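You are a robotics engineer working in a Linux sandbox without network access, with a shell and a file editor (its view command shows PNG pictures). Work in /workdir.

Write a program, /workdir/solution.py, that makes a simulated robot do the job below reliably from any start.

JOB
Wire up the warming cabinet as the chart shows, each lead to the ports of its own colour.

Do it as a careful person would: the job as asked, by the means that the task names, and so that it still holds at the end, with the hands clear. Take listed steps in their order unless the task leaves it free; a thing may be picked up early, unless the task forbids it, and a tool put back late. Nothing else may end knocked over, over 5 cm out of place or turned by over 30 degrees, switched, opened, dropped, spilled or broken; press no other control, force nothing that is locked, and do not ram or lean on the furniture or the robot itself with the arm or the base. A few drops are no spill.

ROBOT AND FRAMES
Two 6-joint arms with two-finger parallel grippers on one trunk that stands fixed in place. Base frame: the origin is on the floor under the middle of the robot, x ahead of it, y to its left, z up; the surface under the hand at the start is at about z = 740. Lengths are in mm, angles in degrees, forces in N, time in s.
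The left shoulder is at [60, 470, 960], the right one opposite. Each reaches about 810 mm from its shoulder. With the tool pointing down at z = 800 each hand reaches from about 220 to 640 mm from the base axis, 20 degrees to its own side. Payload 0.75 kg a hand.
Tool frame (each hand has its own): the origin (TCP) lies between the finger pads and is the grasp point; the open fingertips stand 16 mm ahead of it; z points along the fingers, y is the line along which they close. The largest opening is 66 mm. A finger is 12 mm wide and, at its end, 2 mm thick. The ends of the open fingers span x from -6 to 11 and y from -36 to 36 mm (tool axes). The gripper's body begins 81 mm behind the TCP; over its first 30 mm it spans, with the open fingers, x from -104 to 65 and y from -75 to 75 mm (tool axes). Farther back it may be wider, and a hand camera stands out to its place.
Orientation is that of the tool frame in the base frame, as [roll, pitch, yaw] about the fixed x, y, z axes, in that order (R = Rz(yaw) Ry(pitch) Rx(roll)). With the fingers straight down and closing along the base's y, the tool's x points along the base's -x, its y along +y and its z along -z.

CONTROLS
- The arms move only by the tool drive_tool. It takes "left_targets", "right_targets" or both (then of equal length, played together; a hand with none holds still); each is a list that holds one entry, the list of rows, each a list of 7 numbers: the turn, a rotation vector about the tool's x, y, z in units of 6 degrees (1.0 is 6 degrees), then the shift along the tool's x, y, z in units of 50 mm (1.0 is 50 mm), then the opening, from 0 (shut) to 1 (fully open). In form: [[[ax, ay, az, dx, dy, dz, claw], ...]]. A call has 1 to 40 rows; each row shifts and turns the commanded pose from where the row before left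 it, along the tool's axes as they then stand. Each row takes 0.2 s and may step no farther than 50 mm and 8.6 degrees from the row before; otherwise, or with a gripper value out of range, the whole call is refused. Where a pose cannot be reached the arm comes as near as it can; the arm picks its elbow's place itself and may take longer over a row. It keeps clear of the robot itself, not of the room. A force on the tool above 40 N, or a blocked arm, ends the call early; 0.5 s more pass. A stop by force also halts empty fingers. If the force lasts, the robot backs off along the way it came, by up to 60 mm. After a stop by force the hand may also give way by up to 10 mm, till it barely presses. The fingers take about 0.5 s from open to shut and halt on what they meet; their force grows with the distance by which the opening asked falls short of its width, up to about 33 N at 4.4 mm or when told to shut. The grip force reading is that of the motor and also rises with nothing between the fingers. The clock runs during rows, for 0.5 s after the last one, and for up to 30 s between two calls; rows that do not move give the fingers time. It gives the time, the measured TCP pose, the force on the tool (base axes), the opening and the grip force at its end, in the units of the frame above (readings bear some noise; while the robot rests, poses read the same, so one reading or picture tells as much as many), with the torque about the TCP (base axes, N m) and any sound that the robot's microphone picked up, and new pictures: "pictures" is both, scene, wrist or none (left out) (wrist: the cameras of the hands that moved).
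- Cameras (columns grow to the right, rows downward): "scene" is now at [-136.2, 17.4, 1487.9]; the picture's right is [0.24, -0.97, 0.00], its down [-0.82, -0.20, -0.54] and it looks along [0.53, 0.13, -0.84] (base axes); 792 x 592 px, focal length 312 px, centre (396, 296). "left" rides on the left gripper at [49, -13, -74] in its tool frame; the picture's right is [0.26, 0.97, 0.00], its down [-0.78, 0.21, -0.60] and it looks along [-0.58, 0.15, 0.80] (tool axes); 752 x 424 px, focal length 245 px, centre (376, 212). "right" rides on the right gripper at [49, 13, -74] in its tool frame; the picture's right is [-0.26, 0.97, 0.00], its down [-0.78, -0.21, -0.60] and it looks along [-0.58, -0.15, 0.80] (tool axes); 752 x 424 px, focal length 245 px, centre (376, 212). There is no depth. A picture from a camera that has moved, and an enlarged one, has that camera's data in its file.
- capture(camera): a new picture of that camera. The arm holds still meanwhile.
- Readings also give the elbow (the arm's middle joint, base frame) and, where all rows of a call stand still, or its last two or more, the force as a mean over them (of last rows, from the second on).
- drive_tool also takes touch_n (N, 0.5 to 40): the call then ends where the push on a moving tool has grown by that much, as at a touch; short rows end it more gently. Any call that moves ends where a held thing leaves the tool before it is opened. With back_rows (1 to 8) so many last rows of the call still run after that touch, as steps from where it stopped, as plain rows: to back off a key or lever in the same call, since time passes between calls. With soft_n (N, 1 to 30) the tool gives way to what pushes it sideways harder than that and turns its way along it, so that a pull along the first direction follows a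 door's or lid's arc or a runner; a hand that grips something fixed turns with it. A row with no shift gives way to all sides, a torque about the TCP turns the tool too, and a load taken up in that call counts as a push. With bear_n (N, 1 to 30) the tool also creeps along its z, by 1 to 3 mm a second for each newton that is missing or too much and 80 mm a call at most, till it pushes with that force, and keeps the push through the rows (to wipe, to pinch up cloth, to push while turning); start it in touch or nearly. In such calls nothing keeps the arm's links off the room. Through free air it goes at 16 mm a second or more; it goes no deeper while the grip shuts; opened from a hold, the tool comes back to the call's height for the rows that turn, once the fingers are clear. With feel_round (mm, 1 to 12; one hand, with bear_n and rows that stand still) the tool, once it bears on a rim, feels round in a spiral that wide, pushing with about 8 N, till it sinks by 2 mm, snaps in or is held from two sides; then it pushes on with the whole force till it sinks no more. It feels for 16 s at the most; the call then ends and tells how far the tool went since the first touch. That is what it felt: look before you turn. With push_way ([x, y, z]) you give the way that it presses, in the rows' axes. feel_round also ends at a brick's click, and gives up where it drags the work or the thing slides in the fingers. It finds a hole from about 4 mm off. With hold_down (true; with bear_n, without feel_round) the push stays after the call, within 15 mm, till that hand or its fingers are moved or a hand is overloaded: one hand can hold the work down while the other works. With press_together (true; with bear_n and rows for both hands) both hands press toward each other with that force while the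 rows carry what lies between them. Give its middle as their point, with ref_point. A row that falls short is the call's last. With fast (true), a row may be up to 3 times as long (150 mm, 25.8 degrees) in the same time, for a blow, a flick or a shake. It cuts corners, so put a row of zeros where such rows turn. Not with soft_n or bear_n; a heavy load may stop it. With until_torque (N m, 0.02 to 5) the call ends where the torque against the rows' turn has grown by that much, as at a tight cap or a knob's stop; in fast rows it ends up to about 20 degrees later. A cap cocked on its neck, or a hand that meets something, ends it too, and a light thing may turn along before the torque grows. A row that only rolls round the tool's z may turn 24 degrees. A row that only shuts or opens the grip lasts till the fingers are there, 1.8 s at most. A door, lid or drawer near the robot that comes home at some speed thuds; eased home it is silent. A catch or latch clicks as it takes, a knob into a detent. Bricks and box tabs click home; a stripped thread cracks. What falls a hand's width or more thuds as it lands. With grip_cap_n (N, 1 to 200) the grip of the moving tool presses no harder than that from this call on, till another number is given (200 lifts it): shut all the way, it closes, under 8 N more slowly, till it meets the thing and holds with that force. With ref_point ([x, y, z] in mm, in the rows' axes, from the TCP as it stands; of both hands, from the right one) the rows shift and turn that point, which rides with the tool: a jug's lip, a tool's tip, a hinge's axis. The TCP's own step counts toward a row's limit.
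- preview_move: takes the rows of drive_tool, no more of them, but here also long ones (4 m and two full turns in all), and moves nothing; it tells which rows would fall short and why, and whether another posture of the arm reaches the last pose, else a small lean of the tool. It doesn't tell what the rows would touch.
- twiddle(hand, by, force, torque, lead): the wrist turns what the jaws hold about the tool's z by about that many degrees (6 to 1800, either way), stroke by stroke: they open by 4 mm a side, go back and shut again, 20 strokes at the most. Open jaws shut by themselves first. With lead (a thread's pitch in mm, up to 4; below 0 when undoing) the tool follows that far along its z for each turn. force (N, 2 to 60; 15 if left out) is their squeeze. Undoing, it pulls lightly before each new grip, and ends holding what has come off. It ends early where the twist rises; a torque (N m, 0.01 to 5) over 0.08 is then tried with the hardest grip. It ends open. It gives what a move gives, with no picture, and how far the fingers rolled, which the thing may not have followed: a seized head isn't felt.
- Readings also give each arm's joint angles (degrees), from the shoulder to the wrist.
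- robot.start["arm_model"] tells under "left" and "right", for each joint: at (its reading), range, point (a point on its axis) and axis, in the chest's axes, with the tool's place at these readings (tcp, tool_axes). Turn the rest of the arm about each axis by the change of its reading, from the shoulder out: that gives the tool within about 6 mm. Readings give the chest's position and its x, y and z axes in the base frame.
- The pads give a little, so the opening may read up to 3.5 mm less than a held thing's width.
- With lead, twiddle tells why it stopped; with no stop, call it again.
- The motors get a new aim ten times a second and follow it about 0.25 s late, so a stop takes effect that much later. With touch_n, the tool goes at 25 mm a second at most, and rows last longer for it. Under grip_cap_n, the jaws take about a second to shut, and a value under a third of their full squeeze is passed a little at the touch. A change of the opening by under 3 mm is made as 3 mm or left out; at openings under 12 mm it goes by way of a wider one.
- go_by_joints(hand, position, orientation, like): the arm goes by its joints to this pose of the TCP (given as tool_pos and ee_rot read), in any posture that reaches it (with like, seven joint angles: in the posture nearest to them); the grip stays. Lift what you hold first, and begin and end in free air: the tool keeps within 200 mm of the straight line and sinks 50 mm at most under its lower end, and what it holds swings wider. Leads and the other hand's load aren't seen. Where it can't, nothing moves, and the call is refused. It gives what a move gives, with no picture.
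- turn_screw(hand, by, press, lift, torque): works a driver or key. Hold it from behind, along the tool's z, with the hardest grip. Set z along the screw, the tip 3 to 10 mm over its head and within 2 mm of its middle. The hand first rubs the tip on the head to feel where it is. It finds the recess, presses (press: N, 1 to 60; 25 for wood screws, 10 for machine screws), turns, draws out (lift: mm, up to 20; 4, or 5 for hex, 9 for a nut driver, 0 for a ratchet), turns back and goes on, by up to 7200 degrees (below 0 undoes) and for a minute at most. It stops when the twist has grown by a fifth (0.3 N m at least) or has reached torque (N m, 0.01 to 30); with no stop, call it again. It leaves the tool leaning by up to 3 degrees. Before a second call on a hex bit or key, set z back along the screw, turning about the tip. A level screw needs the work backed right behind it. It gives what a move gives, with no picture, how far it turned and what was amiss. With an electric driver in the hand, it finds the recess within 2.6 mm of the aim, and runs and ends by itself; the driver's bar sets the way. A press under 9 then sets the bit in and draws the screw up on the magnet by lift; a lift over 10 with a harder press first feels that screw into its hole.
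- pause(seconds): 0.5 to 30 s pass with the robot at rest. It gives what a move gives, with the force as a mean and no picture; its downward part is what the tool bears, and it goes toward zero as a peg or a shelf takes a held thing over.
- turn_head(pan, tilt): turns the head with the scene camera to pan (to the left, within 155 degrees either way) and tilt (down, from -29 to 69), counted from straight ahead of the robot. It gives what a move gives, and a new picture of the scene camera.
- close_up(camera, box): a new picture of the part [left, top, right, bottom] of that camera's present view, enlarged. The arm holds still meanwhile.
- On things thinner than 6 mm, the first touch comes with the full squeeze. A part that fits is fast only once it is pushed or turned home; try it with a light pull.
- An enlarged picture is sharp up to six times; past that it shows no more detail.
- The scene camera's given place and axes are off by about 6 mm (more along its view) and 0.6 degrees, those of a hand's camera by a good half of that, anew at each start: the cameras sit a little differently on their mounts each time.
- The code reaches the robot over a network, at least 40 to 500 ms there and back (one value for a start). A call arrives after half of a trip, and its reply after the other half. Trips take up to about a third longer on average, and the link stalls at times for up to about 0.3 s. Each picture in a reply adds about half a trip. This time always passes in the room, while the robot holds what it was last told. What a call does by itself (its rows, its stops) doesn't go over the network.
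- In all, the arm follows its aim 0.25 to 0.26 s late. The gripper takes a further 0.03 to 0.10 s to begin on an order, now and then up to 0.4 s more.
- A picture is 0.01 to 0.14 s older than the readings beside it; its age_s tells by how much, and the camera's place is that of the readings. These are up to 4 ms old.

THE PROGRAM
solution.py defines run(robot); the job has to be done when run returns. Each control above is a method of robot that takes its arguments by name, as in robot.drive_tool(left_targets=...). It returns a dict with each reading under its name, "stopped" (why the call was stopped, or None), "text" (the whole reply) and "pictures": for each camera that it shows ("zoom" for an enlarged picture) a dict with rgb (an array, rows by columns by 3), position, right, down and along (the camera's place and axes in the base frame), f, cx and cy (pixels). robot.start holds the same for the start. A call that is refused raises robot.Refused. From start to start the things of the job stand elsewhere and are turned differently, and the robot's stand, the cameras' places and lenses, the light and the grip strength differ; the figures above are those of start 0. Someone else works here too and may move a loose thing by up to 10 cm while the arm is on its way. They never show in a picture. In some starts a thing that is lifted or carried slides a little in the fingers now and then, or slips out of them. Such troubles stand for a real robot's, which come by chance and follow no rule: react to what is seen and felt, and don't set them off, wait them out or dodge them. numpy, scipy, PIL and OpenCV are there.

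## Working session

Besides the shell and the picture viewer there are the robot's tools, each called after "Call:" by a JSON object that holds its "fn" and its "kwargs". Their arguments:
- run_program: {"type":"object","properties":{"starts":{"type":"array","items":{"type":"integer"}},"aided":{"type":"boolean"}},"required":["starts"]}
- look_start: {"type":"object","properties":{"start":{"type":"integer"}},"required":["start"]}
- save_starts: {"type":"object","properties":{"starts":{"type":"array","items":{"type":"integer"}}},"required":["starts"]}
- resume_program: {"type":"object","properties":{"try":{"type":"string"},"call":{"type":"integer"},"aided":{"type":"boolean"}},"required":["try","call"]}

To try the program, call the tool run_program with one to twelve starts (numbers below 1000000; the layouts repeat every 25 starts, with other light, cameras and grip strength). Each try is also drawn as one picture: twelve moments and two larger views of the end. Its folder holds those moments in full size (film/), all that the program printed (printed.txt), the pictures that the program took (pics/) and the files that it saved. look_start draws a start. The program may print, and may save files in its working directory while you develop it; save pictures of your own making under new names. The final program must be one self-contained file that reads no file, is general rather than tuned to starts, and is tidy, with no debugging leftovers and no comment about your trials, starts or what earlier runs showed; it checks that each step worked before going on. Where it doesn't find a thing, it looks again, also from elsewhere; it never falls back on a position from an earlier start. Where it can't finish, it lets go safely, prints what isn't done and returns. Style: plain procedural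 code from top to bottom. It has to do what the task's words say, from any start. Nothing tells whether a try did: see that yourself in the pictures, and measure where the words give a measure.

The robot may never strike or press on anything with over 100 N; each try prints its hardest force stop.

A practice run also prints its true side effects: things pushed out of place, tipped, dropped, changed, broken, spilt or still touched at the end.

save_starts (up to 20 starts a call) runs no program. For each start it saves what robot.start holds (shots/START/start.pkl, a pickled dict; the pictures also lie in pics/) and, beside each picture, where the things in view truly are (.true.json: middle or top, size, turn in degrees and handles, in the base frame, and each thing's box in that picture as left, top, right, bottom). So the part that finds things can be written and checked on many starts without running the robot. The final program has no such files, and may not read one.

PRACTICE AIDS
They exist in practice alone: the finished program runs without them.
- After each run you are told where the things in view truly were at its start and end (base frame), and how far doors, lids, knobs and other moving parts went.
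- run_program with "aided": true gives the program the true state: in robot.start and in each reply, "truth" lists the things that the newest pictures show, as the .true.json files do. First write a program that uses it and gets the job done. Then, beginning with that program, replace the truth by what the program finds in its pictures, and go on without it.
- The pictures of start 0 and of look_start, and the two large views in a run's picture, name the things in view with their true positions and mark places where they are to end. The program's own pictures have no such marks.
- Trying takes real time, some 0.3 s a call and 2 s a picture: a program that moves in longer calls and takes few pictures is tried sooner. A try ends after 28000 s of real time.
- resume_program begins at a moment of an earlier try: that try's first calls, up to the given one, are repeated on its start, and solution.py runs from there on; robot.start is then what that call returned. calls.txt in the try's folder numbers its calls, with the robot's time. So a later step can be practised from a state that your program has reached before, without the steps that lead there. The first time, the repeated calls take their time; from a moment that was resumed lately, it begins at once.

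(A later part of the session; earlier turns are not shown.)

```bash
cd /workdir && cat src/f_cal.py src/g_plan.py
```

```text
# ------------------------------------------------------------- calibration

def calibrate_camera(robot, arm):
    """Find the camera's place on the hand from how it sees the open fingertips against the bench."""
    set_gap(robot, arm, FULL_GAP)
    for y, tilt in ((220, -10), (300, -5), (140, -12), (380, -10)):
        go_to_posture(robot, arm, nearest_posture(arm, np.array([320.0, y * arm.side, 930.0]), hand_axes(0, tilt)))
        position, axes = tool_pose(arm)
        view = hand_view(robot, arm, position + axes @ [3, 0, 14], 2.6)
        view.position, view.axes = arm.given_camera, arm.camera.axes
        value = as_hsv(view.rgb)[..., 2]
        dark = (value < 0.55 * np.median(value[:120, 250:500])).astype(np.uint8)
        edges = edge_points(view, contours_of(cv2.morphologyEx(dark, cv2.MORPH_OPEN, disc(5)), 3000))
        fingers = [finger_body(arm.gap, side, 30) for side in (1, -1)]
        tips = [edges[np.linalg.norm(edges - project(view, finger[0]), axis=1) < 0.17 * view.f] for finger in fingers]
        if min(len(tip) for tip in tips) < 40:
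            continue

        def misses(shift):
            return np.concatenate([outside_by(view, finger + shift, tip) for finger, tip in zip(fingers, tips)])

        shift = robust_fit(misses, np.zeros(3), (20, 6, 2, 0.7))
        good = np.abs(misses(shift)) < 1.5
        trace("camera", arm.name, shift, good[:len(tips[0])].mean(), good[len(tips[0]):].mean())
        if min(good[:len(tips[0])].mean(), good[len(tips[0]):].mean()) > 0.6 and np.linalg.norm(shift) < 16:
            arm.camera.position = arm.given_camera - shift
            return True
    return False


def from_head(arm, ports, point):
    """A place seen by the head, corrected by how the arm has measured the nearest port."""
    index = min(arm.ports, key=lambda index: np.linalg.norm(ports[index].centre - point), default=None)
    return point if index is None else point + arm.ports[index][:3] - ports[index].centre


def port_pose(arm, ports, index):
    """Centre and inward axis of a port, as this arm has measured it or else as the head has."""
    if index in arm.ports:
        return arm.ports[index][:3], heading(arm.ports[index][3])
    return from_head(arm, ports, ports[index].centre), heading(0)


def sight_ports(arm, view, ports, reach):
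    """Measure the whole rings of empty ports in a picture and keep them for the calibration."""
    seen = []
    for index, port in enumerate(ports):
        centre, axis = port_pose(arm, ports, index)
        if port.filled or np.any(np.abs(project(view, centre)[0] - view.rgb.shape[1::-1] / np.array(2.0)) > [450, 300]):
            continue
        for middle, pixels in blobs_near(view, port.colour, centre, (200, 1100), reach):
            pixels = clear_of_fingers(arm, view, pixels)
            if len(pixels) < 30:
                continue
            guess = view.position + ray(view, middle) * np.linalg.norm(centre - view.position)
            at, normal, agreeing = fit_round_body(view, pixels, [RING], guess, axis, [0.01, 0.01, 0.01, 0.1, 0.1])
            trace("ring", index, at, yaw_pitch(normal), agreeing)
            if agreeing > 0.8 * 2 * math.pi * RING_RADIUS * (1 + normal @ ray(view, middle)) / 2 \
                    and angle_between(normal, axis) < 15 and np.linalg.norm(at - centre) < reach:
                arm.sightings.append((view.q, index, view.axes.T @ (at - view.position), view.axes.T @ normal))
                seen.append(index)
                break
    return seen


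def fit_joint_offsets(arm, ports):
    """The joint offsets and port poses that best explain all sightings of this arm."""
    indices = sorted({sighting[1] for sighting in arm.sightings})
    rough = np.array([np.append(ports[index].centre, 0.0) for index in indices])

    def residuals(x):
        poses = x[6:].reshape(-1, 4)
        out = [x[:6] / [1.0, 1.0, 1.0, 5.0, 5.0, 5.0], ((poses - rough) / [12.0, 12.0, 4.0, 1.5]).ravel(),
               (poses[:, 2] - poses[:, 2].mean()) / 1.0]
        for q, index, centre, normal in arm.sightings:
            position, axes, _ = chain(arm, q + x[:6])
            camera_axes = axes @ arm.camera.axes
            pose = poses[indices.index(index)]
            miss = camera_axes.T @ (pose[:3] - position - axes @ arm.camera.position) - centre
            out.append((miss - 0.7 * (miss @ unit(centre)) * unit(centre)) / 0.3)
            out.append(np.degrees(camera_axes.T @ heading(pose[3]) - normal) / 1.5)
        return np.concatenate(out)

    guess = [arm.ports.get(index, pose) for index, pose in zip(indices, rough)]
    fit = least_squares(residuals, np.r_[arm.offset, np.ravel(guess)], loss="soft_l1", f_scale=2.0, max_nfev=20)
    arm.offset = fit.x[:6]
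    arm.ports = dict(zip(indices, fit.x[6:].reshape(-1, 4)))
    trace("offsets", arm.name, arm.offset, len(arm.sightings), np.sqrt(np.mean(fit.fun ** 2)), arm.ports)


def look_at(robot, arm, point, yaw, tilt, distance, spin=0.0):
    """Bring the hand camera to that distance from a point, facing it."""
    axes = hand_axes(yaw, tilt) @ turn([0, 0, spin])
    q = nearest_posture(arm, point - axes @ (arm.camera.position + distance * arm.camera.axes[:, 2]), axes)
    return go_to_posture(robot, arm, q) and drive(robot, arm, [], rest=2)


def calibrate_joints(robot, arm, ports):
    """Look at the ports on the arm's own side from several postures."""
    own = sorted(range(len(ports)), key=lambda index: -arm.side * ports[index].centre[1])
    views = 0
    for index, yaw, tilt, spin in ((1, -10, 10, 0), (1, -35, 30, 0), (1, 25, 25, 0), (0, 0, 35, 0),
                                   (2, -15, 35, 0), (1, -10, 10, 25), (0, -20, 15, 0), (2, -30, 15, 0)):
        centre = port_pose(arm, ports, own[index])[0]
        if views < 6 and look_at(robot, arm, centre, yaw * arm.side, tilt, 215.0, spin * arm.side):
            if sight_ports(arm, hand_view(robot, arm, centre, 2.5), ports, 55.0):
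                views += 1
                fit_joint_offsets(arm, ports)
    return views >= 4


def measure_port(robot, arm, ports, index):
    """Make sure that this arm has seen a port for itself."""
    for yaw, tilt in ((-15, 25), (-35, 25), (10, 15)):
        centre = port_pose(arm, ports, index)[0]
        if index not in arm.ports and look_at(robot, arm, centre, yaw * arm.side, tilt, 215.0):
            if sight_ports(arm, hand_view(robot, arm, centre, 2.5), ports, 25.0):
                fit_joint_offsets(arm, ports)
    return index in arm.ports


# ---------------------------------------------------------------- planning

def grasp_pose(centre, axis, tilt):
    """Tool pose with the fingertips on both sides of a plug's barrel, just clear of a bench under it."""
    axes = hand_axes(yaw_pitch(axis)[0], tilt)
    tip_over_bench = 0.8 + 5 * abs(math.sin(math.radians(tilt)))
    grip = FINGERTIP - [0, 0, (PLUG_RADIUS - tip_over_bench) / math.cos(math.radians(tilt))]
    return centre + 3.0 * axis - axes @ grip, axes


def in_tool(colour, centre, axis, position, axes):
    """A plug's centre, axis and tip in the axes of the tool that holds it."""
    centre, axis = axes.T @ (centre - position), axes.T @ axis
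    return SimpleNamespace(colour=colour, centre=centre, axis=axis,
                           tip=centre + (PLUG_HALF + PIN_LENGTH[colour]) * axis)


def holding_pose(held, target, depth, rise=0.0):
    """Tool pose that lays the held plug along the target's axis, with its tip that deep past the target."""
    across = unit(np.array([0.0, 1.0, 0.0]) - held.axis[1] * held.axis)
    frame = np.column_stack([held.axis, across, np.cross(held.axis, across)])
    axes = turn(target.roll * target.axis) @ axis_frame(target.axis) @ frame.T
    return target.centre + depth * target.axis + rise * UP - axes @ held.tip, axes


def way_to_port(held, target):
    return [holding_pose(held, target, CARRY_DEPTH, CARRY_HEIGHT + PLUG_RADIUS - PORT_HEIGHT),
            holding_pose(held, target, CARRY_DEPTH), holding_pose(held, target, PIN_LENGTH[held.colour])]


def way_to_bench(held, target):
    return [holding_pose(held, target, 0.0, CARRY_HEIGHT), holding_pose(held, target, 0.0, 1.5)]


def clear_of_boxes(poses, face):
    """The face is a point on the boxes' front, where the taller cabinet begins."""
    x, y, z = np.vstack([position + HAND_CORNERS @ axes.T for position, axes in poses]).T
    return np.all((x < face[0] - 7) | (z > np.where(y < face[1], CABINET_TOP, BOX_TOP)))


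def strain(arm, q, poses):
    """How awkward the straight ways from q through the poses are; infinite where the arm can't follow."""
    path = [q]
    for pose in poses:
        line = line_of_joints(arm, path[-1], *pose, 30.0)
        if line is None:
            return math.inf
        path += line
        position, axes, _ = chain(arm, path[-1])
        corners = position + HAND_CORNERS @ axes.T
        if np.any((corners[:, 0] < PLATFORM_X) & (corners[:, 2] < PLATFORM_Z)):
            return math.inf
    wrist, elbow = np.abs(np.array(path)[:, [4, 2]]).min(0)
    return math.inf if wrist < 6 else max(0.0, 20 - wrist) ** 2 / 25 + max(0.0, 80 - elbow) / 12


def plan_carry(arm, plug, centre, axis, face, way, grips):
    """The easiest grip and posture with which an arm takes a plug along a way to a place, or None."""
    best = None
    for effort, tilt, roll in sorted(grips):
        if best and effort >= best.cost:
            break
        position, axes = grasp_pose(plug.centre, plug.axis, tilt)
        target = SimpleNamespace(centre=centre, axis=axis, roll=roll)
        poses = [(position + height * UP, axes) for height in (0.0, CARRY_HEIGHT)]
        poses += way(in_tool(plug.colour, plug.centre, plug.axis, position, axes), target)
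        if clear_of_boxes(poses, face):
            for q in postures_for(arm, position + ARRIVE_HEIGHT * UP, axes):
                cost = effort + strain(arm, q, poses) + np.abs(q[[3, 5]]).max() / 200
                if cost < (best.cost if best else math.inf):
                    best = SimpleNamespace(cost=cost, arm=arm, q=q, tilt=tilt, target=target, face=face, way=way,
                                           grips=grips)
    return best


def as_seen_by(arm, ports, plug):
    return SimpleNamespace(colour=plug.colour, centre=from_head(arm, ports, plug.centre), axis=plug.axis)


def plan_job(arms, ports, plug, index):
    """Plan to take a plug to its port, or else to lay it where it is easier to take."""
    for way, grips in ((way_to_port, PORT_GRIPS), (way_to_bench, BENCH_GRIPS)):
        plans = []
        for arm in arms:
            centre, axis = port_pose(arm, ports, index)
            place = centre if way is way_to_port else centre - 60 * axis - (PORT_HEIGHT - PLUG_RADIUS) * UP
            face = (centre[0], next(port.centre[1] for port in ports if port.colour == "green") - 70)
            plans.append(plan_carry(arm, as_seen_by(arm, ports, plug), place, axis, face, way, grips))
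        if any(plans):
            return min(filter(None, plans), key=lambda plan: plan.cost)
    return None


def pair_up(ports, plugs):
    """Loose plugs with the empty ports of their colour, matched so that no lead crosses itself."""
    pairs = []
    for colour in HUES:
        empty = [index for index, port in enumerate(ports) if port.colour == colour and not port.filled]
        loose = sorted((plug for plug in plugs if plug.colour == colour), key=lambda plug: -plug.centre[1])
        if len(loose) == len(empty):
            pairs += zip(loose, empty)
        elif empty:
            pairs += [(plug, min(empty, key=lambda index: np.linalg.norm(ports[index].centre - plug.centre)))
                      for plug in loose]
    return pairs


def awkwardness(ports, plugs, plug, index):
    """Low for a plug that lies free and that will not hang over another once it is plugged in."""
    port = ports[index]
    offsets = [port.centre - other.centre for other in plugs if other is not plug]
    covers = sum(max(0.0, 1 - abs(y) / 60) * np.clip((170 - x) / 100, 0, 1.5) for x, y, _ in offsets)
    return covers + 8 * plug.clutter + (port.centre[0] - plug.centre[0]) / 500 + port.tries
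```

```bash
cd /workdir && cat src/h_hand.py src/i_main.py dev/trace.py dev/off.py dev/b.sh
```

```text
# --------------------------------------------------------- handling a plug

def measure_lying_plug(robot, arm, plug):
    """The plug that lies near the expected place, as the hand camera measures it, or None."""
    view = hand_view(robot, arm, plug.centre, 2.8)
    for middle, pixels in blobs_near(view, plug.colour, plug.centre, (220, 900), 35.0):
        pixels = clear_of_fingers(arm, view, pixels)
        if len(pixels) < 30:
            continue
        guess = at_height(view, ray(view, middle), plug.centre[2])
        centre, axis, _ = fit_round_body(view, pixels, [BARREL], guess, plug.axis, [0.01, 0.01, 0.05, 0.02, 0.3])
        centre, axis, agreeing = match_parts(view, find_edges(view), [BARREL, BOOT], centre, axis,
                                             [span(1, 0.5), [0.0], span(1, 0.25)], span(6, 2), [0.02] * 5)
        trace("lying", centre, yaw_pitch(axis), agreeing, "expected", plug.centre)
        if agreeing > 90 and abs(centre[2] - plug.centre[2]) < 15 and angle_between(axis, plug.axis) < 35:
            return SimpleNamespace(colour=plug.colour, centre=centre, axis=axis)
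    return None


def holds_plug(arm):
    return arm.opening == 0 and 10.5 < arm.gap < 14.5


def grasp(robot, arm, plug, tilt):
    """Come down on a plug and close the fingers. Gives its place in the tool, or None."""
    position, axes = grasp_pose(plug.centre, plug.axis, tilt)
    set_gap(robot, arm, NARROW_GAP)
    if not (settle(robot, arm, position + 18 * UP, axes, FINGERTIP, 2.0)
            and settle(robot, arm, position, axes, FINGERTIP, [2.0, 2.0, 1.3])):
        return None
    set_gap(robot, arm, 0.0)
    trace("grasp", arm.gap, arm.force)
    if not holds_plug(arm):
        return None
    held = in_tool(plug.colour, plug.centre, plug.axis, *tool_pose(arm))
    return in_tool(plug.colour, held.centre * [1, 0, 1], unit(held.axis * [1, 0, 1]), np.zeros(3), np.eye(3))


def look_at_held(robot, arm, held, target=None):
    """Measure how the plug sits in the fingers; None if it isn't there. Also measures a target port ahead."""
    if not holds_plug(arm):
        return None
    position, axes = tool_pose(arm)
    view = hand_view(robot, arm, position + axes @ (held.centre + 14 * held.axis), 3.0)
    edges = find_edges(view)
    centre, axis, agreeing = match_parts(
        view, edges, [BARREL, BOOT], view.tool + view.tool_axes @ held.centre, view.tool_axes @ held.axis,
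        [span(8, 1), span(0.3, 0.3), span(5, 0.4)], span(24, 2), [0.02] * 5)
    trace("held", view.tool_axes.T @ (centre - view.tool), yaw_pitch(-view.tool_axes.T @ axis), agreeing)
    if agreeing < 95:
        return None
    if target:
        hole = HOLE_RADIUS[held.colour]
        at, _, agreeing = match_parts(view, edges, [RING, [(0.0, hole)], [(0.0, hole + COLLAR_WIDTH)]], target.centre,
                                      target.axis, [span(6, 1), span(6, 0.3), span(6, 0.3)], [0.0], [0.05] * 3 + [3, 3])
        trace("port", at, at - target.centre, agreeing)
        if agreeing > 90:
            target.centre = at
    return in_tool(held.colour, centre, axis, view.tool, view.tool_axes)


def let_go(robot, arm):
    """Open the fingers without a push left in the arm, and lift them clear."""
    relax(robot, arm)
    set_gap(robot, arm, NARROW_GAP)
    position, axes = tool_pose(arm)
    stroke(robot, arm, position + 30 * UP - 20 * axes[:, 2], axes, 8.0)
    set_gap(robot, arm, FULL_GAP)


def put_down(robot, arm, plug_height):
    """Draw back from the boxes, lower what the fingers hold to the bench and let go."""
    position, axes = tool_pose(arm)
    position[0] = max(position[0] - 35, min(position[0], 310.0))
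    stroke(robot, arm, position, axes, 5.0)
    position[2] = plug_height - PLUG_RADIUS + 5 - (axes @ FINGERTIP)[2]
    stroke(robot, arm, position, axes, 5.0)
    let_go(robot, arm)


def take_plug(robot, plan, plug):
    """Measure a plug from above, take it and lift it. Gives its place in the tool, or None."""
    arm = plan.arm
    position, axes = grasp_pose(plug.centre, plug.axis, plan.tilt)
    if not (go_to_posture(robot, arm, plan.q) and set_gap(robot, arm, FULL_GAP)
            and stroke(robot, arm, position + HOVER_HEIGHT * UP, axes, 20.0)):
        return None
    plug = measure_lying_plug(robot, arm, plug)
    if not plug:
        return None
    held = grasp(robot, arm, plug, plan.tilt)
    if not held:
        let_go(robot, arm)
        return None
    position, axes = tool_pose(arm)
    stroke(robot, arm, position + CARRY_HEIGHT * UP, axes, 8.0)
    held = look_at_held(robot, arm, held)
    if not held:
        put_down(robot, arm, plug.centre[2])
    return held


# ------------------------------------------------------------- plugging in

def tip_in_port(arm, held, target):
    """The pin's tip from the port's mouth: its depth, and how far it is off to the left and upward."""
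    position, axes = tool_pose(arm)
    return axis_frame(target.axis).T @ (position + axes @ held.tip - target.centre)


def line_up(robot, arm, held, target):
    """Bring the pin just before the hole, moving forward only so that the joints' friction stays the same."""
    for _ in range(4):
        for depth in (-9.0, -5.0, -1.5):
            if not stroke(robot, arm, *holding_pose(held, target, depth), 2.0, 0.3) or not holds_plug(arm):
                return False
            trace("line", depth, tip_in_port(arm, held, target))
        if np.linalg.norm(tip_in_port(arm, held, target)[1:]) < 1.1:
            return True
        stroke(robot, arm, *holding_pose(held, target, -14.0), 4.0, 0.3)
    return False


def push_home(robot, arm, held, target):
    """Push in short steps till the plug snaps in. The aim leans against the way that the soft arm gives."""
    aimed, push = tip_in_port(arm, held, target)[0], 0.0
    for _ in range(24):
        depth = tip_in_port(arm, held, target)[0]
        ahead = depth + 2.5
        here, there = (joints_for(arm, *holding_pose(held, target, at), arm.q) for at in (aimed, ahead))
        if here is None or there is None or push > (5.0 if depth < 1.3 else 30.0):
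            return False
        more = max(aimed - depth, -push)
        _, axes, jacobian = chain(arm, arm.q + arm.offset)
        lever = np.cross(axes @ held.tip, target.axis)
        torques = (np.degrees(jacobian[:3].T @ target.axis) + jacobian[3:].T @ lever) / 1000
        step = there - here + more * torques / STIFFNESS
        aimed, push = ahead, push + more
        moved = drive(robot, arm, [arm.aim + share * step for share in (0.5, 1.0)])
        trace("push", push, tip_in_port(arm, held, target), arm.force, arm.gap)
        if "snap" in arm.reply["text"] or "click" in arm.reply["text"]:
            return True
        if not moved or not holds_plug(arm):
            return False
    return False


def plug_in(robot, arm, held, target):
    """Take the held plug to its port and push it home. False where the fingers have to put it down again."""
    for pose in way_to_port(held, target)[:2]:
        if not stroke(robot, arm, *pose, 12.0):
            return False
    for _ in range(6):
        settle(robot, arm, *holding_pose(held, target, LOOK_DEPTH), held.tip, 2.5, 3)
        held = look_at_held(robot, arm, held, target)
        if not held or not 20 < -yaw_pitch(-held.axis)[1] < 52:
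            return False
        if line_up(robot, arm, held, target):
            if push_home(robot, arm, held, target) or (holds_plug(arm) and tip_in_port(arm, held, target)[0] > 5):
                return True
            relax(robot, arm)
        stroke(robot, arm, *holding_pose(held, target, LOOK_DEPTH - 8), 3.0, 0.0)
    return False


def measure_seat(robot, arm, colour, centre, axis):
    """How far the barrel of the plug in a port stands off the port's face, or None if no plug is seen there."""
    view = hand_view(robot, arm, centre - 12 * axis, 3.0)
    edges = find_edges(view)
    ring, _, ring_agreeing = match_parts(view, edges, [RING], centre, axis, [span(6, 1), span(6, 0.4), span(6, 0.4)],
                                         [0.0], [0.05] * 3 + [3, 3])
    middle, way, agreeing = match_parts(view, edges, [BARREL, BOOT], ring - (PLUG_HALF + 5) * axis, axis,
                                        [span(8, 0.5), span(2, 0.4), span(3, 0.4)], span(8, 4), [0.02] * 5)
    trace("seat", ring - centre, ring_agreeing, ring - middle - PLUG_HALF * way, yaw_pitch(way), agreeing)
    return (ring - middle) @ axis - PLUG_HALF if agreeing > 80 and ring_agreeing > 60 else None


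# ----------------------------------------------------------------- the job

def find_ports(robot):
    """Aim the head till it shows all ports. Gives its view and the ports, from left to right."""
    for pan, tilt in HEAD_AIMS:
        head = as_view(robot.turn_head(pan=pan, tilt=tilt)["pictures"]["scene"])
        ports = survey(robot, head)[0]
        if all(sum(port.colour == colour for port in ports) == count for colour, count in PORT_COUNT.items()):
            return head, ports
    return head, None


def loose_plugs(robot, head, ports):
    face = np.median([port.centre[0] for port in ports])
    return [plug for plug in survey(robot, head)[1] if plug.centre[0] < face - 8]


def move_plug(robot, arms, ports, plug, index):
    """One try at taking a plug to its port."""
    port = ports[index]
    port.tries += 1
    plan = plan_job(arms, ports, plug, index)
    if plan and index not in plan.arm.ports:
        measure_port(robot, plan.arm, ports, index)
        plan = plan_job([plan.arm], ports, plug, index)
    if not plan:
        return
    trace("PLAN", port.colour, index, plan.arm.name, plan.tilt, plan.target.roll, plan.cost, plan.q, plan.way.__name__, "call", robot.n[0])
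    arm, plug = plan.arm, as_seen_by(plan.arm, ports, plug)
    held = take_plug(robot, plan, plug)
    if not held:
        return
    if plan.way is way_to_bench:
        for pose in way_to_bench(held, plan.target):
            stroke(robot, arm, *pose, 8.0)
        let_go(robot, arm)
    elif plug_in(robot, arm, held, plan.target):
        let_go(robot, arm)
        port.filled = True
        measure_seat(robot, arm, port.colour, plan.target.centre, plan.target.axis)
    else:
        put_down(robot, arm, plug.centre[2])
    trace("RESULT", port.colour, index, port.filled)


def run(robot):
    arms = [make_arm(robot.start, name) for name in ("left", "right")]
    for arm in arms:
        calibrate_camera(robot, arm)
        park(robot, arm)
    head, ports = find_ports(robot)
    if not ports:
        print("Not done: the ports were not found.")
        return
    for arm in arms:
        calibrate_joints(robot, arm, ports)
        park(robot, arm)
    for _ in range(20):
        plugs = loose_plugs(robot, head, ports)
        pairs = pair_up(ports, plugs)
        if not pairs:
            break
        move_plug(robot, arms, ports, *min(pairs, key=lambda pair: awkwardness(ports, plugs, *pair)))
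        for arm in arms:
            park(robot, arm)
    missing = [port.colour for port in ports if not port.filled]
    print("Not done: no plug in these ports: " + ", ".join(missing) if missing else "All plugs are in.")
import pickle
np.set_printoptions(precision=2, suppress=True, linewidth=220)
def _fmt(a):
    if isinstance(a, (float, np.floating)): return '%.2f' % a
    if isinstance(a, (list, tuple)) and a and isinstance(a[0], (float, np.floating)): return str(np.array(a))
    return str(a).replace('array', '').replace('\n', ' ')
def trace(*a):
    with open('trace.txt', 'a') as f: f.write(' '.join(_fmt(x) for x in a) + '\n')
class Spy:
    def __init__(s, robot): s.__dict__['r'] = robot; s.__dict__['n'] = [0]
    def __getattr__(s, k):
        v = getattr(s.r, k)
        if k in ('start', 'Refused'): return v
        def call(**kw):
            out = v(**kw); s.n[0] += 1
            extra = [l for l in out['text'].split('\n') if not l.startswith(('t:', 'left_', 'right_', 'chest', 'head pan', 'left joints', 'right joints')) and 'times; it has' not in l and not l.startswith('stops so far')]
            if extra or out['stopped']: trace('   #%d' % s.n[0], k, out.get('t'), extra, out['stopped'])
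            return out
        return call
_hv = hand_view
_views = [0]
def hand_view(robot, arm, point, times):
    v = _hv(robot, arm, point, times); _views[0] += 1
    cv2.imwrite('v%03d.png' % _views[0], v.rgb[:, :, ::-1])
    d = {k: x for k, x in vars(v).items() if k != 'rgb'}; d.update(gap=arm.gap, point=point, hand=arm.name)
    pickle.dump(d, open('v%03d.pkl' % _views[0], 'wb'))
    trace('view', _views[0], 'call', robot.n[0])
    return v
_drive = drive
_log = []
def drive(robot, arm, aims, rest=1, **options):
    q0, a0 = arm.q, arm.aim
    ok = _drive(robot, arm, aims, rest, **options)
    _log.append(dict(n=robot.n[0], hand=arm.name, q0=q0, a0=a0, q=arm.q, aim=arm.aim, F=arm.force, T=np.array(arm.reply[arm.name + '_wrist_torque']), J=chain(arm, arm.q)[2], rows=len(aims), opt=options, gap=arm.gap))
    pickle.dump(_log, open('drives.pkl', 'wb'))
    return ok
_mb = map_bench
_maps = [0]
def map_bench(robot, head):
    b = _mb(robot, head); _maps[0] += 1; cv2.imwrite('map%02d.jpg' % _maps[0], b[:, :, ::-1]); return b
_run = run
def run(robot):
    _run(Spy(robot))
import glob,pickle,sys,os
src=''.join(open(f).read() for f in sorted(glob.glob('/workdir/src/[a-z]_*.py')))
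exec(src)
np.set_printoptions(precision=2,suppress=True,linewidth=200)
def trace(*a): pass
def load(run,n):
    d=pickle.load(open(f'/workdir/runs/{run}/v{n:03d}.pkl','rb')); v=SimpleNamespace(**d)
    v.rgb=cv2.imread(f'/workdir/runs/{run}/v{n:03d}.png')[:,:,::-1].copy(); return v
def bright(v,k=2):
    g=(v.rgb.astype(np.float32)/255)**0.5*255
    return cv2.resize(g.astype(np.uint8)[:,:,::-1],None,fx=k,fy=k,interpolation=cv2.INTER_CUBIC)
def dots(im,px,col,k=2,r=1):
    for p in px: cv2.circle(im,(int(round((p[0]*k-.5)*16)),int(round((p[1]*k-.5)*16))),r*16,col,-1,cv2.LINE_AA,4)
def poly(im,px,col,k=2):
    cv2.polylines(im,[np.rint((px*k-.5)*16).astype(np.int32)],True,col,1,cv2.LINE_AA,4)
cd /workdir; cat src/[a-z]_*.py dev/trace.py > solution.py
```

Call:
{"fn": "run_program", "kwargs": {"starts": [1,2,3,4,5,6]}}

```text
start 1: the program ran to its end; ended at 788 s after 519 calls; force stops 0; side effects: none; picture: runs/018_start1/film.png
truly, at the start (base frame, mm): red lead middle [252.0, 317.0, 744.0]; red plug middle [375.0, 332.0, 747.0], turned -123.0 degrees; red plug middle [289.0, 198.0, 747.0], turned -122.0 degrees; orange lead middle [236.0, 19.0, 742.0]; orange plug middle [306.0, 248.0, 747.0], turned -82.0 degrees; orange plug middle [381.0, -177.0, 747.0], turned -84.0 degrees; blue lead middle [262.0, -24.0, 744.0]; blue plug middle [375.0, 106.0, 747.0], turned -109.0 degrees; blue plug middle [332.0, -196.0, 747.0], turned -98.0 degrees; green lead middle [334.0, -85.0, 749.0]; green plug middle [364.0, 7.0, 747.0], turned -87.0 degrees
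truly, at the end (base frame, mm): red lead middle [200.0, 271.0, 743.0]; red plug middle [303.0, 312.0, 747.0], turned -114.0 degrees; red plug middle [282.0, 185.0, 747.0], turned -95.0 degrees; orange lead middle [264.0, 3.0, 748.0]; orange plug middle [299.0, 237.0, 747.0], turned -76.0 degrees; orange plug middle [429.0, -195.0, 780.0], turned -90.0 degrees; blue lead middle [289.0, -107.0, 751.0]; blue plug middle [299.0, 86.0, 747.0], turned -61.0 degrees; blue plug middle [430.0, -255.0, 780.0], turned -90.0 degrees; green lead middle [318.0, -93.0, 751.0]; green plug middle [305.0, 18.0, 747.0], turned -63.0 degrees
Not done: no plug in these ports: red, red, orange, blue, green

start 2: the program ran to its end; ended at 383 s after 319 calls; force stops 0; side effects: none; picture: runs/018_start2/film.png
truly, at the start (base frame, mm): red lead middle [236.0, 257.0, 744.0]; red plug middle [334.0, 333.0, 747.0], turned -91.0 degrees; red plug middle [328.0, 175.0, 747.0], turned -92.0 degrees; orange lead middle [235.0, 3.0, 743.0]; orange plug middle [362.0, 209.0, 747.0], turned -96.0 degrees; orange plug middle [320.0, -219.0, 747.0], turned -94.0 degrees; blue lead middle [260.0, -154.0, 743.0]; blue plug middle [312.0, 23.0, 747.0], turned -77.0 degrees; blue plug middle [387.0, -289.0, 747.0], turned -77.0 degrees; green lead middle [341.0, -112.0, 749.0]; green plug middle [384.0, -14.0, 747.0], turned -94.0 degrees
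truly, at the end (base frame, mm): red lead middle [342.0, 171.0, 766.0]; red plug middle [430.0, 270.0, 780.0], turned -90.0 degrees; red plug middle [430.0, 115.0, 779.0], turned -89.0 degrees; orange lead middle [302.0, -65.0, 753.0]; orange plug middle [429.0, 65.0, 780.0], turned -89.0 degrees; orange plug middle [429.0, -245.0, 779.0], turned -90.0 degrees; blue lead middle [339.0, -145.0, 757.0]; blue plug middle [428.0, 15.0, 780.0], turned -91.0 degrees; blue plug middle [430.0, -305.0, 780.0], turned -90.0 degrees; green lead middle [359.0, -121.0, 760.0]; green plug middle [432.0, -35.0, 780.0], turned -90.0 degrees
All plugs are in.

start 3: the program ran to its end; ended at 817 s after 569 calls; force stops 0; side effects: none; picture: runs/018_start3/film.png
truly, at the start (base frame, mm): red lead middle [323.0, 305.0, 743.0]; red plug middle [414.0, 390.0, 747.0], turned -87.0 degrees; red plug middle [422.0, 230.0, 747.0], turned -87.0 degrees; orange lead middle [313.0, -87.0, 742.0]; orange plug middle [420.0, 129.0, 747.0], turned -89.0 degrees; orange plug middle [411.0, -297.0, 747.0], turned -86.0 degrees; blue lead middle [284.0, -88.0, 744.0]; blue plug middle [341.0, 89.0, 747.0], turned -77.0 degrees; blue plug middle [408.0, -224.0, 747.0], turned -77.0 degrees; green lead middle [387.0, -37.0, 749.0]; green plug middle [413.0, 75.0, 747.0], turned -93.0 degrees
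truly, at the end (base frame, mm): red lead middle [386.0, 242.0, 759.0]; red plug middle [480.0, 320.0, 780.0], turned -90.0 degrees; red plug middle [479.0, 165.0, 779.0], turned -89.0 degrees; orange lead middle [301.0, -80.0, 748.0]; orange plug middle [479.0, 115.0, 779.0], turned -90.0 degrees; orange plug middle [305.0, -292.0, 747.0], turned -91.0 degrees; blue lead middle [310.0, -60.0, 751.0]; blue plug middle [478.0, 65.0, 780.0], turned -90.0 degrees; blue plug middle [305.0, -232.0, 747.0], turned -109.0 degrees; green lead middle [409.0, -71.0, 760.0]; green plug middle [482.0, 15.0, 780.0], turned -90.0 degrees
Not done: no plug in these ports: orange, blue

start 4: the program ran to its end; ended at 402 s after 340 calls; force stops 0; side effects: none; picture: runs/018_start4/film.png
truly, at the start (base frame, mm): red lead middle [300.0, 232.0, 743.0]; red plug middle [392.0, 316.0, 747.0], turned -88.0 degrees; red plug middle [398.0, 156.0, 747.0], turned -88.0 degrees; orange lead middle [272.0, -80.0, 742.0]; orange plug middle [425.0, 106.0, 747.0], turned -103.0 degrees; orange plug middle [328.0, -313.0, 747.0], turned -103.0 degrees; blue lead middle [306.0, -155.0, 743.0]; blue plug middle [360.0, 22.0, 747.0], turned -77.0 degrees; blue plug middle [433.0, -290.0, 747.0], turned -77.0 degrees; green lead middle [390.0, -112.0, 749.0]; green plug middle [431.0, -17.0, 747.0], turned -97.0 degrees
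truly, at the end (base frame, mm): red lead middle [386.0, 192.0, 759.0]; red plug middle [479.0, 270.0, 779.0], turned -90.0 degrees; red plug middle [480.0, 114.0, 780.0], turned -89.0 degrees; orange lead middle [340.0, -88.0, 755.0]; orange plug middle [479.0, 65.0, 780.0], turned -90.0 degrees; orange plug middle [479.0, -245.0, 781.0], turned -91.0 degrees; blue lead middle [389.0, -146.0, 757.0]; blue plug middle [479.0, 15.0, 780.0], turned -89.0 degrees; blue plug middle [480.0, -305.0, 780.0], turned -90.0 degrees; green lead middle [410.0, -122.0, 760.0]; green plug middle [482.0, -35.0, 780.0], turned -90.0 degrees
All plugs are in.

start 5: the program ran to its end; ended at 734 s after 612 calls; force stops 0; side effects: none; picture: runs/018_start5/film.png
truly, at the start (base frame, mm): red lead middle [350.0, 295.0, 743.0]; red plug middle [440.0, 380.0, 747.0], turned -87.0 degrees; red plug middle [449.0, 220.0, 747.0], turned -87.0 degrees; orange lead middle [285.0, -60.0, 743.0]; orange plug middle [389.0, 157.0, 747.0], turned -86.0 degrees; orange plug middle [401.0, -271.0, 747.0], turned -89.0 degrees; blue lead middle [277.0, -31.0, 743.0]; blue plug middle [404.0, 102.0, 747.0], turned -105.0 degrees; blue plug middle [332.0, -209.0, 747.0], turned -105.0 degrees; green lead middle [385.0, -66.0, 749.0]; green plug middle [416.0, 40.0, 747.0], turned -85.0 degrees
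truly, at the end (base frame, mm): red lead middle [386.0, 242.0, 759.0]; red plug middle [479.0, 320.0, 779.0], turned -90.0 degrees; red plug middle [479.0, 165.0, 780.0], turned -89.0 degrees; orange lead middle [320.0, -69.0, 750.0]; orange plug middle [480.0, 115.0, 780.0], turned -90.0 degrees; orange plug middle [401.0, -270.0, 747.0], turned -87.0 degrees; blue lead middle [311.0, -47.0, 750.0]; blue plug middle [479.0, 65.0, 779.0], turned -91.0 degrees; blue plug middle [332.0, -206.0, 747.0], turned -101.0 degrees; green lead middle [409.0, -70.0, 762.0]; green plug middle [482.0, 15.0, 781.0], turned -90.0 degrees
Not done: no plug in these ports: orange, blue

start 6: the program ran to its end; ended at 448 s after 324 calls; force stops 0; side effects: none; picture: runs/018_start6/film.png
truly, at the start (base frame, mm): red lead middle [343.0, 197.0, 743.0]; red plug middle [465.0, 222.0, 747.0], turned -119.0 degrees; red plug middle [389.0, 81.0, 747.0], turned -119.0 degrees; orange lead middle [290.0, -214.0, 742.0]; orange plug middle [407.0, -4.0, 747.0], turned -93.0 degrees; orange plug middle [386.0, -434.0, 747.0], turned -93.0 degrees; blue lead middle [310.0, -201.0, 743.0]; blue plug middle [426.0, -56.0, 747.0], turned -98.0 degrees; blue plug middle [379.0, -373.0, 747.0], turned -98.0 degrees; green lead middle [392.0, -210.0, 749.0]; green plug middle [434.0, -104.0, 747.0], turned -87.0 degrees; wiring chart middle [724.0, 133.0, 873.0], turned -90.0 degrees
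truly, at the end (base frame, mm): red lead middle [386.0, 91.0, 760.0]; red plug middle [479.0, 170.0, 780.0], turned -90.0 degrees; red plug middle [480.0, 15.0, 780.0], turned -89.0 degrees; orange lead middle [342.0, -190.0, 754.0]; orange plug middle [480.0, -35.0, 780.0], turned -91.0 degrees; orange plug middle [479.0, -345.0, 780.0], turned -90.0 degrees; blue lead middle [390.0, -244.0, 757.0]; blue plug middle [480.0, -85.0, 780.0], turned -91.0 degrees; blue plug middle [480.0, -405.0, 780.0], turned -90.0 degrees; green lead middle [410.0, -221.0, 760.0]; green plug middle [482.0, -135.0, 780.0], turned -91.0 degrees
All plugs are in.
```

```bash
cd /workdir; for s in 1 3 5; do echo "== $s"; grep -v '^view\|^ring\|^offsets\|^settle\|^push\|^line' runs/018_start$s/trace.txt | cut -c1-200 | head -70; done
```

```text
== 1
camera left [ 0.75 -3.59 -1.06] 1.00 0.51
camera left [ 0.75 -3.6  -1.06] 1.00 0.56
camera left [ 0.74 -3.6  -1.05] 1.00 0.55
camera left [ 0.75 -3.6  -1.06] 1.00 0.55
camera right [-3.96 -3.53  4.56] 1.00 1.00
PLAN red 0 left 45 0 6.37 [ 19.57  -6.66 149.91 -50.32 -10.49  38.62] way_to_port call 61
lying [383.63 327.71 746.74] [-31.81  -2.84] 137.03 expected [384.74 326.92 748.19]
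grasp 12.40 [-8.9  2.   5.1]
held [12.73 -0.62 10.85] [  2.28 -66.63] 30.80
PLAN blue 3 left 30 0 0.29 [ 56.34  19.01 104.97 -32.23  36.7   58.34] way_to_port call 83
lying [383.31 101.03 745.59] [-17.95   0.46] 236.69 expected [385.37 101.36 746.18]
grasp 12.40 [-3.4  6.1  4. ]
held [ 2.58 -1.24 15.46] [  0.44 -53.15] 27.77
PLAN green 4 left 30 0 1.40 [ 66.55  37.75  72.57 -32.52  62.65  80.12] way_to_port call 107
lying [374.44   4.23 745.32] [3.08 0.9 ] 249.05 expected [373.58   4.65 746.65]
grasp 12.40 [-3.5  8.   4.6]
held [-0.06 -0.31 19.28] [ -1.69 -52.46] 18.77
PLAN red 1 left 40 0 2.75 [ 58.6   -4.11 143.58 -76.99  16.38  93.79] way_to_port call 128
lying [299.3  194.53 747.78] [-33.54  -0.67] 224.39 expected [298.5  195.85 747.51]
grasp 12.40 [-2.   6.7  5. ]
held [ 1.67 -0.06 21.26] [ -0.37 -63.53] 25.96
PLAN orange 5 right 30 0 0.37 [ 51.65  13.32 113.92 -37.42  38.81  74.42] way_to_port call 147
lying [ 391.64 -180.85  749.34] [4.73 0.48] 248.70 expected [ 392.57 -180.87  748.85]
grasp 12.40 [-6.5 -6.9  4.1]
held [ 6.2   0.04 11.68] [ -0.6  -29.93] 148.25
held [ 6.14  0.03 11.79] [ -0.52 -29.92] 144.77
port [ 454.09 -200.14  782.21] [-0.25 -0.01  0.36] 149.19
   #178 drive_tool 252.30 ['heard: snap'] None
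seat [ 0.5  -0.08 -0.53] 113.97 [ 0.99 -0.41 -1.53] [-1.12  1.3 ] 194.90
RESULT orange 5 True
PLAN blue 6 right 30 0 0.47 [ 58.32   9.23 120.   -40.38  46.88  94.39] way_to_port call 188
lying [ 342.36 -199.4   748.78] [-9.27  0.55] 247.57 expected [ 342.55 -200.67  748.85]
grasp 12.40 [-3.6 -7.4  5.2]
held [ 5.29 -0.02 11.43] [  0.04 -30.05] 155.92
held [ 5.3  -0.02 11.46] [  0.15 -30.12] 150.58
port [ 453.45 -260.18  782.  ] [-0.44  0.2   0.25] 150.83
   #213 drive_tool 303.00 ['heard: snap'] None
seat [ 0.91  0.16 -0.46] 113.78 [ 1.17 -0.32 -1.73] [-0.82  1.17] 185.17
RESULT blue 6 True
PLAN orange 2 left 30 0 0.49 [ 58.59   1.21 130.89 -41.88  46.69  98.91] way_to_port call 223
lying [315.65 244.16 748.3 ] [13.71  0.67] 256.18 expected [315.5  245.25 749.03]
grasp 12.70 [-2.   3.1  4.3]
held [ 2.11 -0.41 19.93] [  1.18 -49.06] 36.32
PLAN red 0 left 10 0 0.17 [ 27.58  -1.96 129.21  -1.16  43.88   0.01] way_to_bench call 244
lying [349.86 326.21 748.96] [-27.26  -0.77] 234.74 expected [350.7  324.72 749.03]
grasp 12.20 [-1.6  1.   3.9]
held [-1.23  0.45 21.01] [  1.22 -29.09] 37.80
PLAN green 4 left 30 0 1.45 [ 70.74  37.31  73.38 -32.99  68.47  91.18] way_to_port call 265
lying [338.15   5.33 745.02] [12.15  1.03] 249.55 expected [336.22   6.54 746.65]
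grasp 12.40 [-2.5  3.5  0.6]
held [-1.71 -0.04 19.63] [  2.22 -52.14] 37.99
PLAN blue 3 left 30 0 0.53 [ 67.65  28.39  89.11 -33.29  68.99 105.75] way_to_port call 288
lying [335.82  85.65 745.91] [27.78  0.83] 254.89 expected [334.24  87.12 747.47]
grasp 12.00 [-4.2  7.8  6.3]
held [ 1.26 -0.02 18.6 ] [ -2.82 -52.89] 31.95
PLAN red 1 left 30 0 0.40 [ 62.91   0.54 132.14 -42.38  34.6   79.16] way_to_port call 309
lying [293.83 189.14 748.11] [-14.08  -0.55] 251.77 expected [293.75 190.66 747.51]
grasp 12.40 [-2.3  7.1  4.9]
held [ 2.51 -0.5  18.3 ] [ -1.29 -53.33] 27.52
PLAN orange 2 left 30 0 0.52 [ 60.46   2.03 129.8  -40.93  49.65 103.04] way_to_port call 330
lying [308.35 240.75 748.02] [17.3   0.63] 248.15 expected [308.1  242.16 749.03]
grasp 12.40 [ 2.6 -1.8  4. ]
held [ 2.26 -0.19 20.81] [  0.5  -49.01] 32.32
PLAN red 0 left 45 0 6.82 [ 36.87 -18.51 161.46  49.1   -9.9  -42.72] way_to_port call 352
lying [314.07 321.43 747.76] [-25.    -6.17] 127.09 expected [312.67 321.54 749.03]
grasp 12.20 [-1.5  0.   6.4]
held [ 2.36  0.31 24.4 ] [  2.14 -43.85] 50.08
PLAN green 4 left 30 0 1.50 [ 73.28  38.24  71.68 -32.07  75.07 100.92] way_to_port call 374
lying [314.71   9.1  745.09] [21.33  0.97] 254.35 expected [311.65  10.83 746.65]
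PLAN red 1 left 30 0 0.42 [ 64.37   1.9  130.37 -42.6   37.67  84.  ] way_to_port call 395
== 3
camera left [0.42 0.89 3.02] 1.00 1.00
camera right [ 2.81  2.27 -4.73] 0.56 1.00
camera right [ 2.82  2.28 -4.75] 0.33 1.00
camera right [ 2.82  2.27 -4.72] 0.56 1.00
camera right [ 2.82  2.28 -4.73] 0.56 1.00
PLAN red 0 left 40 0 2.35 [ 21.19  -3.05 141.8  105.15 -18.37 -85.15] way_to_port call 61
lying [411.55 393.75 744.24] [ 4.59 -6.2 ] 149.48 expected [413.67 395.88 745.66]
grasp 12.50 [-4.8  0.3  9.3]
held [ 7.87 -0.01  8.51] [ -0.13 -40.68] 167.49
held [ 7.9  -0.06  8.34] [ -0.07 -40.53] 150.72
port [491.31 324.14 778.22] [ 0.33 -0.27 -0.44] 139.71
   #87 drive_tool 104.50 ['heard: snap'] None
seat [-0.06 -0.04 -0.22] 121.57 [ 0.66  0.06 -0.52] [ 0.76 -0.18] 218.99
RESULT red 0 True
PLAN green 4 left 30 -15 1.78 [ 56.74  28.43  88.54 -30.72  48.21  70.92] way_to_port call 100
lying [408.8   78.03 746.68] [-1.99  0.39] 251.50 expected [412.52  79.83 746.55]
grasp 12.50 [-2.4  4.4  4.9]
held [ 6.95 -0.1   9.91] [ -0.98 -30.77] 180.59
held [ 6.94 -0.06  9.98] [ -0.9  -30.83] 173.10
port [493.36  19.29 779.73] [-0.04  0.21 -0.26] 132.91
   #132 drive_tool 167.90 ['heard: snap'] None
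seat [0.81 0.02 0.54] 116.49 [ 0.17 -0.03 -0.35] [0.46 0.29] 210.03
RESULT green 4 True
PLAN orange 2 left 30 0 0.36 [ 52.15  22.71  98.32 -32.5   44.    72.29] way_to_port call 142
lying [417.87 131.85 746.74] [1.29 0.12] 238.69 expected [421.37 133.91 746.35]
grasp 12.50 [-4.2  6.8  5.3]
held [ 5.39 -0.06 11.71] [ -0.88 -30.52] 179.36
held [ 5.41 -0.05 11.75] [ -0.76 -30.59] 173.36
port [492.87 119.26 778.74] [ 0.26 -0.07 -0.61] 161.68
   #168 drive_tool 216.10 ['heard: snap'] None
seat [0.34 0.18 0.24] 113.81 [ 1.29  0.22 -1.44] [1.23 2.63] 193.90
RESULT orange 2 True
PLAN red 1 left 30 0 0.44 [ 45.19  16.01 109.22 -36.01  46.66  87.12] way_to_port call 178
lying [419.87 229.28 745.58] [20.6   0.29] 235.82 expected [424.17 231.55 746.23]
grasp 12.50 [-7.2  7.2  4.3]
held [ 5.72  0.04 11.54] [ -0.09 -30.53] 170.58
held [ 5.77  0.02 11.44] [ -0.21 -30.63] 169.00
port [491.82 169.47 778.79] [ 0.05  0.17 -0.44] 159.60
   #205 drive_tool 266.50 ['heard: snap'] None
seat [ 0.58 -0.15  0.32] 114.70 [ 1.13  0.14 -0.1 ] [1.55 1.65] 207.28
RESULT red 1 True
PLAN blue 6 right 30 0 0.80 [ 42.09   9.14 119.66 -31.85  29.99  57.01] way_to_port call 215
lying [ 407.79 -223.65  748.45] [12.93  0.27] 234.59 expected [ 410.96 -220.49  747.74]
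grasp 12.50 [-5.5 -3.6  5.6]
held [ 2.56  0.98 17.93] [ -0.73 -24.62] 76.50
PLAN orange 5 right 30 0 0.82 [ 33.76   3.89 126.94 -34.29  28.61  60.3 ] way_to_port call 237
lying [ 411.09 -296.7   749.5 ] [ 4.23 -3.17] 194.06 expected [ 415.79 -293.98  748.27]
grasp 12.50 [-0.7 -2.3  0.1]
held [ 0.97  0.66 15.25] [  1.02 -54.22] 32.67
PLAN blue 3 left 30 0 0.78 [ 59.26  27.11  90.83 -31.85  49.46  75.73] way_to_port call 260
lying [386.68  76.68 748.18] [ 0.49 -3.32] 234.28 expected [391.39  78.95 746.55]
grasp 12.50 [-4.7  9.5  3.8]
held [ 6.4   0.03 11.31] [  0.06 -32.25] 180.32
held [ 6.46  0.04 11.28] [ -0.09 -32.41] 176.84
port [493.4   69.37 779.06] [ 0.01  0.28 -0.49] 157.01
   #285 drive_tool 383.70 ['heard: snap'] None
seat [ 0.29 -0.11  0.43] 115.26 [ 1.85  0.1  -0.64] [1.07 0.22] 205.46
RESULT blue 3 True
PLAN blue 6 right 30 0 0.36 [ 47.26   6.4  123.46 -37.43  34.47  72.27] way_to_port call 295
lying [ 373.02 -225.15  749.01] [6.24 0.34] 235.42 expected [ 378.79 -222.92  748.27]
grasp 12.50 [-3.7 -4.3  6.5]
held [ 1.37  0.66 17.36] [ -1.25 -53.47] 36.78
PLAN orange 5 right 30 0 0.72 [ 37.68  -1.24 133.62 -36.56  27.81  63.62] way_to_port call 316
lying [ 373.56 -294.88  749.69] [ 6.49 -2.95] 203.65 expected [ 377.84 -291.64  748.27]
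grasp 12.50 [-6.  -5.1  7.5]
held [ 3.08  0.82 16.07] [ -0.48 -55.93] 41.80
PLAN blue 6 right 30 0 0.46 [ 53.74   5.48 124.75 -39.64  44.14  91.66] way_to_port call 337
lying [ 339.93 -229.51  748.69] [-8.48  0.55] 245.86 expected [ 345.51 -228.49  748.27]
grasp 12.50 [-5.1 -9.2  4.8]
held [ 3.49  0.98 14.65] [  0.54 -54.18] 34.19
== 5
camera left [ 2.67  0.22 -2.34] 0.31 1.00
camera left [ 2.66  0.23 -2.33] 0.31 0.79
camera left [ 2.67  0.22 -2.34] 0.31 1.00
camera left [ 2.67  0.22 -2.34] 0.31 1.00
camera right [-2.78  3.28  4.62] 0.51 1.00
camera right [-2.78  3.28  4.62] 0.51 1.00
camera right [-2.78  3.29  4.62] 0.51 0.93
camera right [-2.77  3.28  4.6 ] 0.51 1.00
PLAN red 0 left 35 0 1.76 [ 20.7    2.75 131.49 -49.11  21.34  66.26] way_to_port call 67
lying [445.61 380.04 746.11] [2.78 0.24] 248.95 expected [448.73 379.9  745.71]
grasp 12.60 [-4.9  1.6  4.1]
held [ 7.45  0.3  11.38] [ -0.72 -35.29] 168.18
held [ 7.49  0.21 11.04] [ -0.49 -34.91] 151.97
port [499.69 319.03 778.28] [-0.01 -0.2  -0.43] 156.05
   #94 drive_tool 100.10 ['heard: snap'] None
seat [ 0.12  0.73 -0.18] 117.29 [ 1.17  0.1  -0.55] [0.11 1.54] 222.85
RESULT red 0 True
PLAN green 4 left 30 -15 1.89 [ 59.66  36.78  74.34 -33.14  60.81  77.1 ] way_to_port call 107
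lying [417.42  39.65 744.14] [5.37 0.7 ] 249.21 expected [419.88  41.2  744.84]
grasp 12.60 [-1.3  2.2  4.5]
held [ 5.55  0.27 11.71] [ -0.21 -29.99] 165.36
held [ 5.62  0.24 11.57] [ -0.21 -30.07] 165.15
port [497.18  14.27 776.5 ] [-0.41 -1.26 -1.34] 126.71
   #152 drive_tool 173.60 ['heard: snap'] None
seat [ 0.43  0.44 -0.03] 112.97 [ 0.42 -0.1  -1.04] [-0.37 -0.89] 195.82
RESULT green 4 True
PLAN blue 3 left 30 0 0.79 [ 53.83  22.51  99.37 -32.11  39.88  58.66] way_to_port call 162
lying [407.99 103.1  744.93] [-15.3    0.36] 238.04 expected [411.12 102.19 744.54]
grasp 12.60 [-6.5  7.8  4.3]
held [ 6.72  0.3  12.51] [ -0.25 -30.5 ] 173.91
held [ 6.74  0.31 12.5 ] [ -0.27 -30.6 ] 172.18
port [498.35  64.26 777.07] [-0.98 -0.98 -0.29] 153.10
   #194 drive_tool 226.80 ['heard: snap'] None
seat [ 0.09  0.17 -0.29] 113.54 [ 0.94 -0.02 -0.84] [-0.76  1.85] 196.71
RESULT blue 3 True
PLAN orange 2 left 30 0 0.39 [ 53.41  17.17 107.89 -38.3   44.34  77.74] way_to_port call 204
lying [393.11 156.9  745.69] [0.45 0.46] 247.91 expected [396.68 157.98 745.48]
grasp 12.60 [0.6 2.1 5.9]
held [ 6.76  0.26 10.75] [ -0.59 -30.  ] 171.70
held [ 6.79  0.28 10.75] [ -0.58 -30.09] 160.74
port [498.21 114.13 777.71] [-1.8  -0.51  0.18] 145.93
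   #230 drive_tool 272.10 ['heard: snap'] None
seat [ 0.36  0.42 -0.17] 114.09 [ 0.61  0.08 -0.74] [0.12 1.55] 217.48
RESULT orange 2 True
PLAN red 1 left 30 0 0.42 [ 43.74  21.14 101.44 -37.75  51.07  84.59] way_to_port call 240
lying [453.69 215.21 745.79] [19.9   0.67] 250.51 expected [458.34 217.68 745.48]
grasp 12.50 [-2.8  2.9  4.6]
held [ 7.47  0.28 10.85] [  0.06 -30.26] 169.37
held [ 7.5   0.3  10.82] [ -0.14 -30.33] 167.19
port [498.33 164.12 778.3 ] [-1.66 -0.84 -0.18] 135.84
   #270 drive_tool 322.90 ['heard: snap'] None
seat [-0.01  0.08  0.03] 114.58 [ 0.67  0.08 -0.35] [0.34 0.63] 207.72
RESULT red 1 True
PLAN orange 5 right 30 0 0.34 [ 38.03   6.56 124.5  -34.77  32.14  67.47] way_to_port call 280
lying [ 408.17 -270.7   744.73] [ 0.03 -0.16] 249.15 expected [ 409.83 -273.06  743.01]
PLAN blue 6 right 30 0 0.48 [ 56.58   9.45 119.88 -35.49  49.36  95.45] way_to_port call 301
lying [ 340.58 -209.58  744.55] [-15.39  -0.99] 249.44 expected [ 340.56 -210.66  744.77]
PLAN orange 5 right 30 0 0.34 [ 37.81   6.36 124.78 -34.51  31.55  66.31] way_to_port call 322
lying [ 408.1  -270.79  744.43] [ 0.02 -0.25] 232.09 expected [ 409.61 -273.25  743.01]
PLAN blue 6 right 30 0 0.47 [ 56.42   9.2  120.25 -35.7   48.58  94.43] way_to_port call 344
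lying [ 340.44 -209.24  745.37] [-14.69  -2.49] 248.73 expected [ 341.   -210.45  744.77]
PLAN orange 5 right 30 0 0.34 [ 37.88   6.41 124.71 -34.6   31.74  66.7 ] way_to_port call 366
lying [ 407.99 -270.98  744.36] [ 0.05 -0.23] 249.15 expected [ 409.63 -273.28  743.01]
PLAN blue 6 right 30 0 0.47 [ 56.43   9.2  120.25 -35.7   48.56  94.4 ] way_to_port call 389
lying [ 340.46 -209.18  745.18] [-14.51  -2.49] 249.57 expected [ 340.98 -210.34  744.77]
PLAN orange 5 right 30 0 0.34 [ 37.93   6.46 124.64 -34.67  31.88  66.98] way_to_port call 411
lying [ 407.89 -270.98  744.5 ] [-0.   -0.28] 234.54 expected [ 409.7  -273.27  743.01]
PLAN blue 6 right 30 0 0.47 [ 56.43   9.2  120.25 -35.7   48.57  94.41] way_to_port call 433
lying [ 340.35 -209.27  745.29] [-14.52  -2.49] 251.37 expected [ 340.99 -210.35  744.77]
PLAN orange 5 right 30 0 0.34 [ 37.9    6.41 124.71 -34.56  31.67  66.54] way_to_port call 455
```

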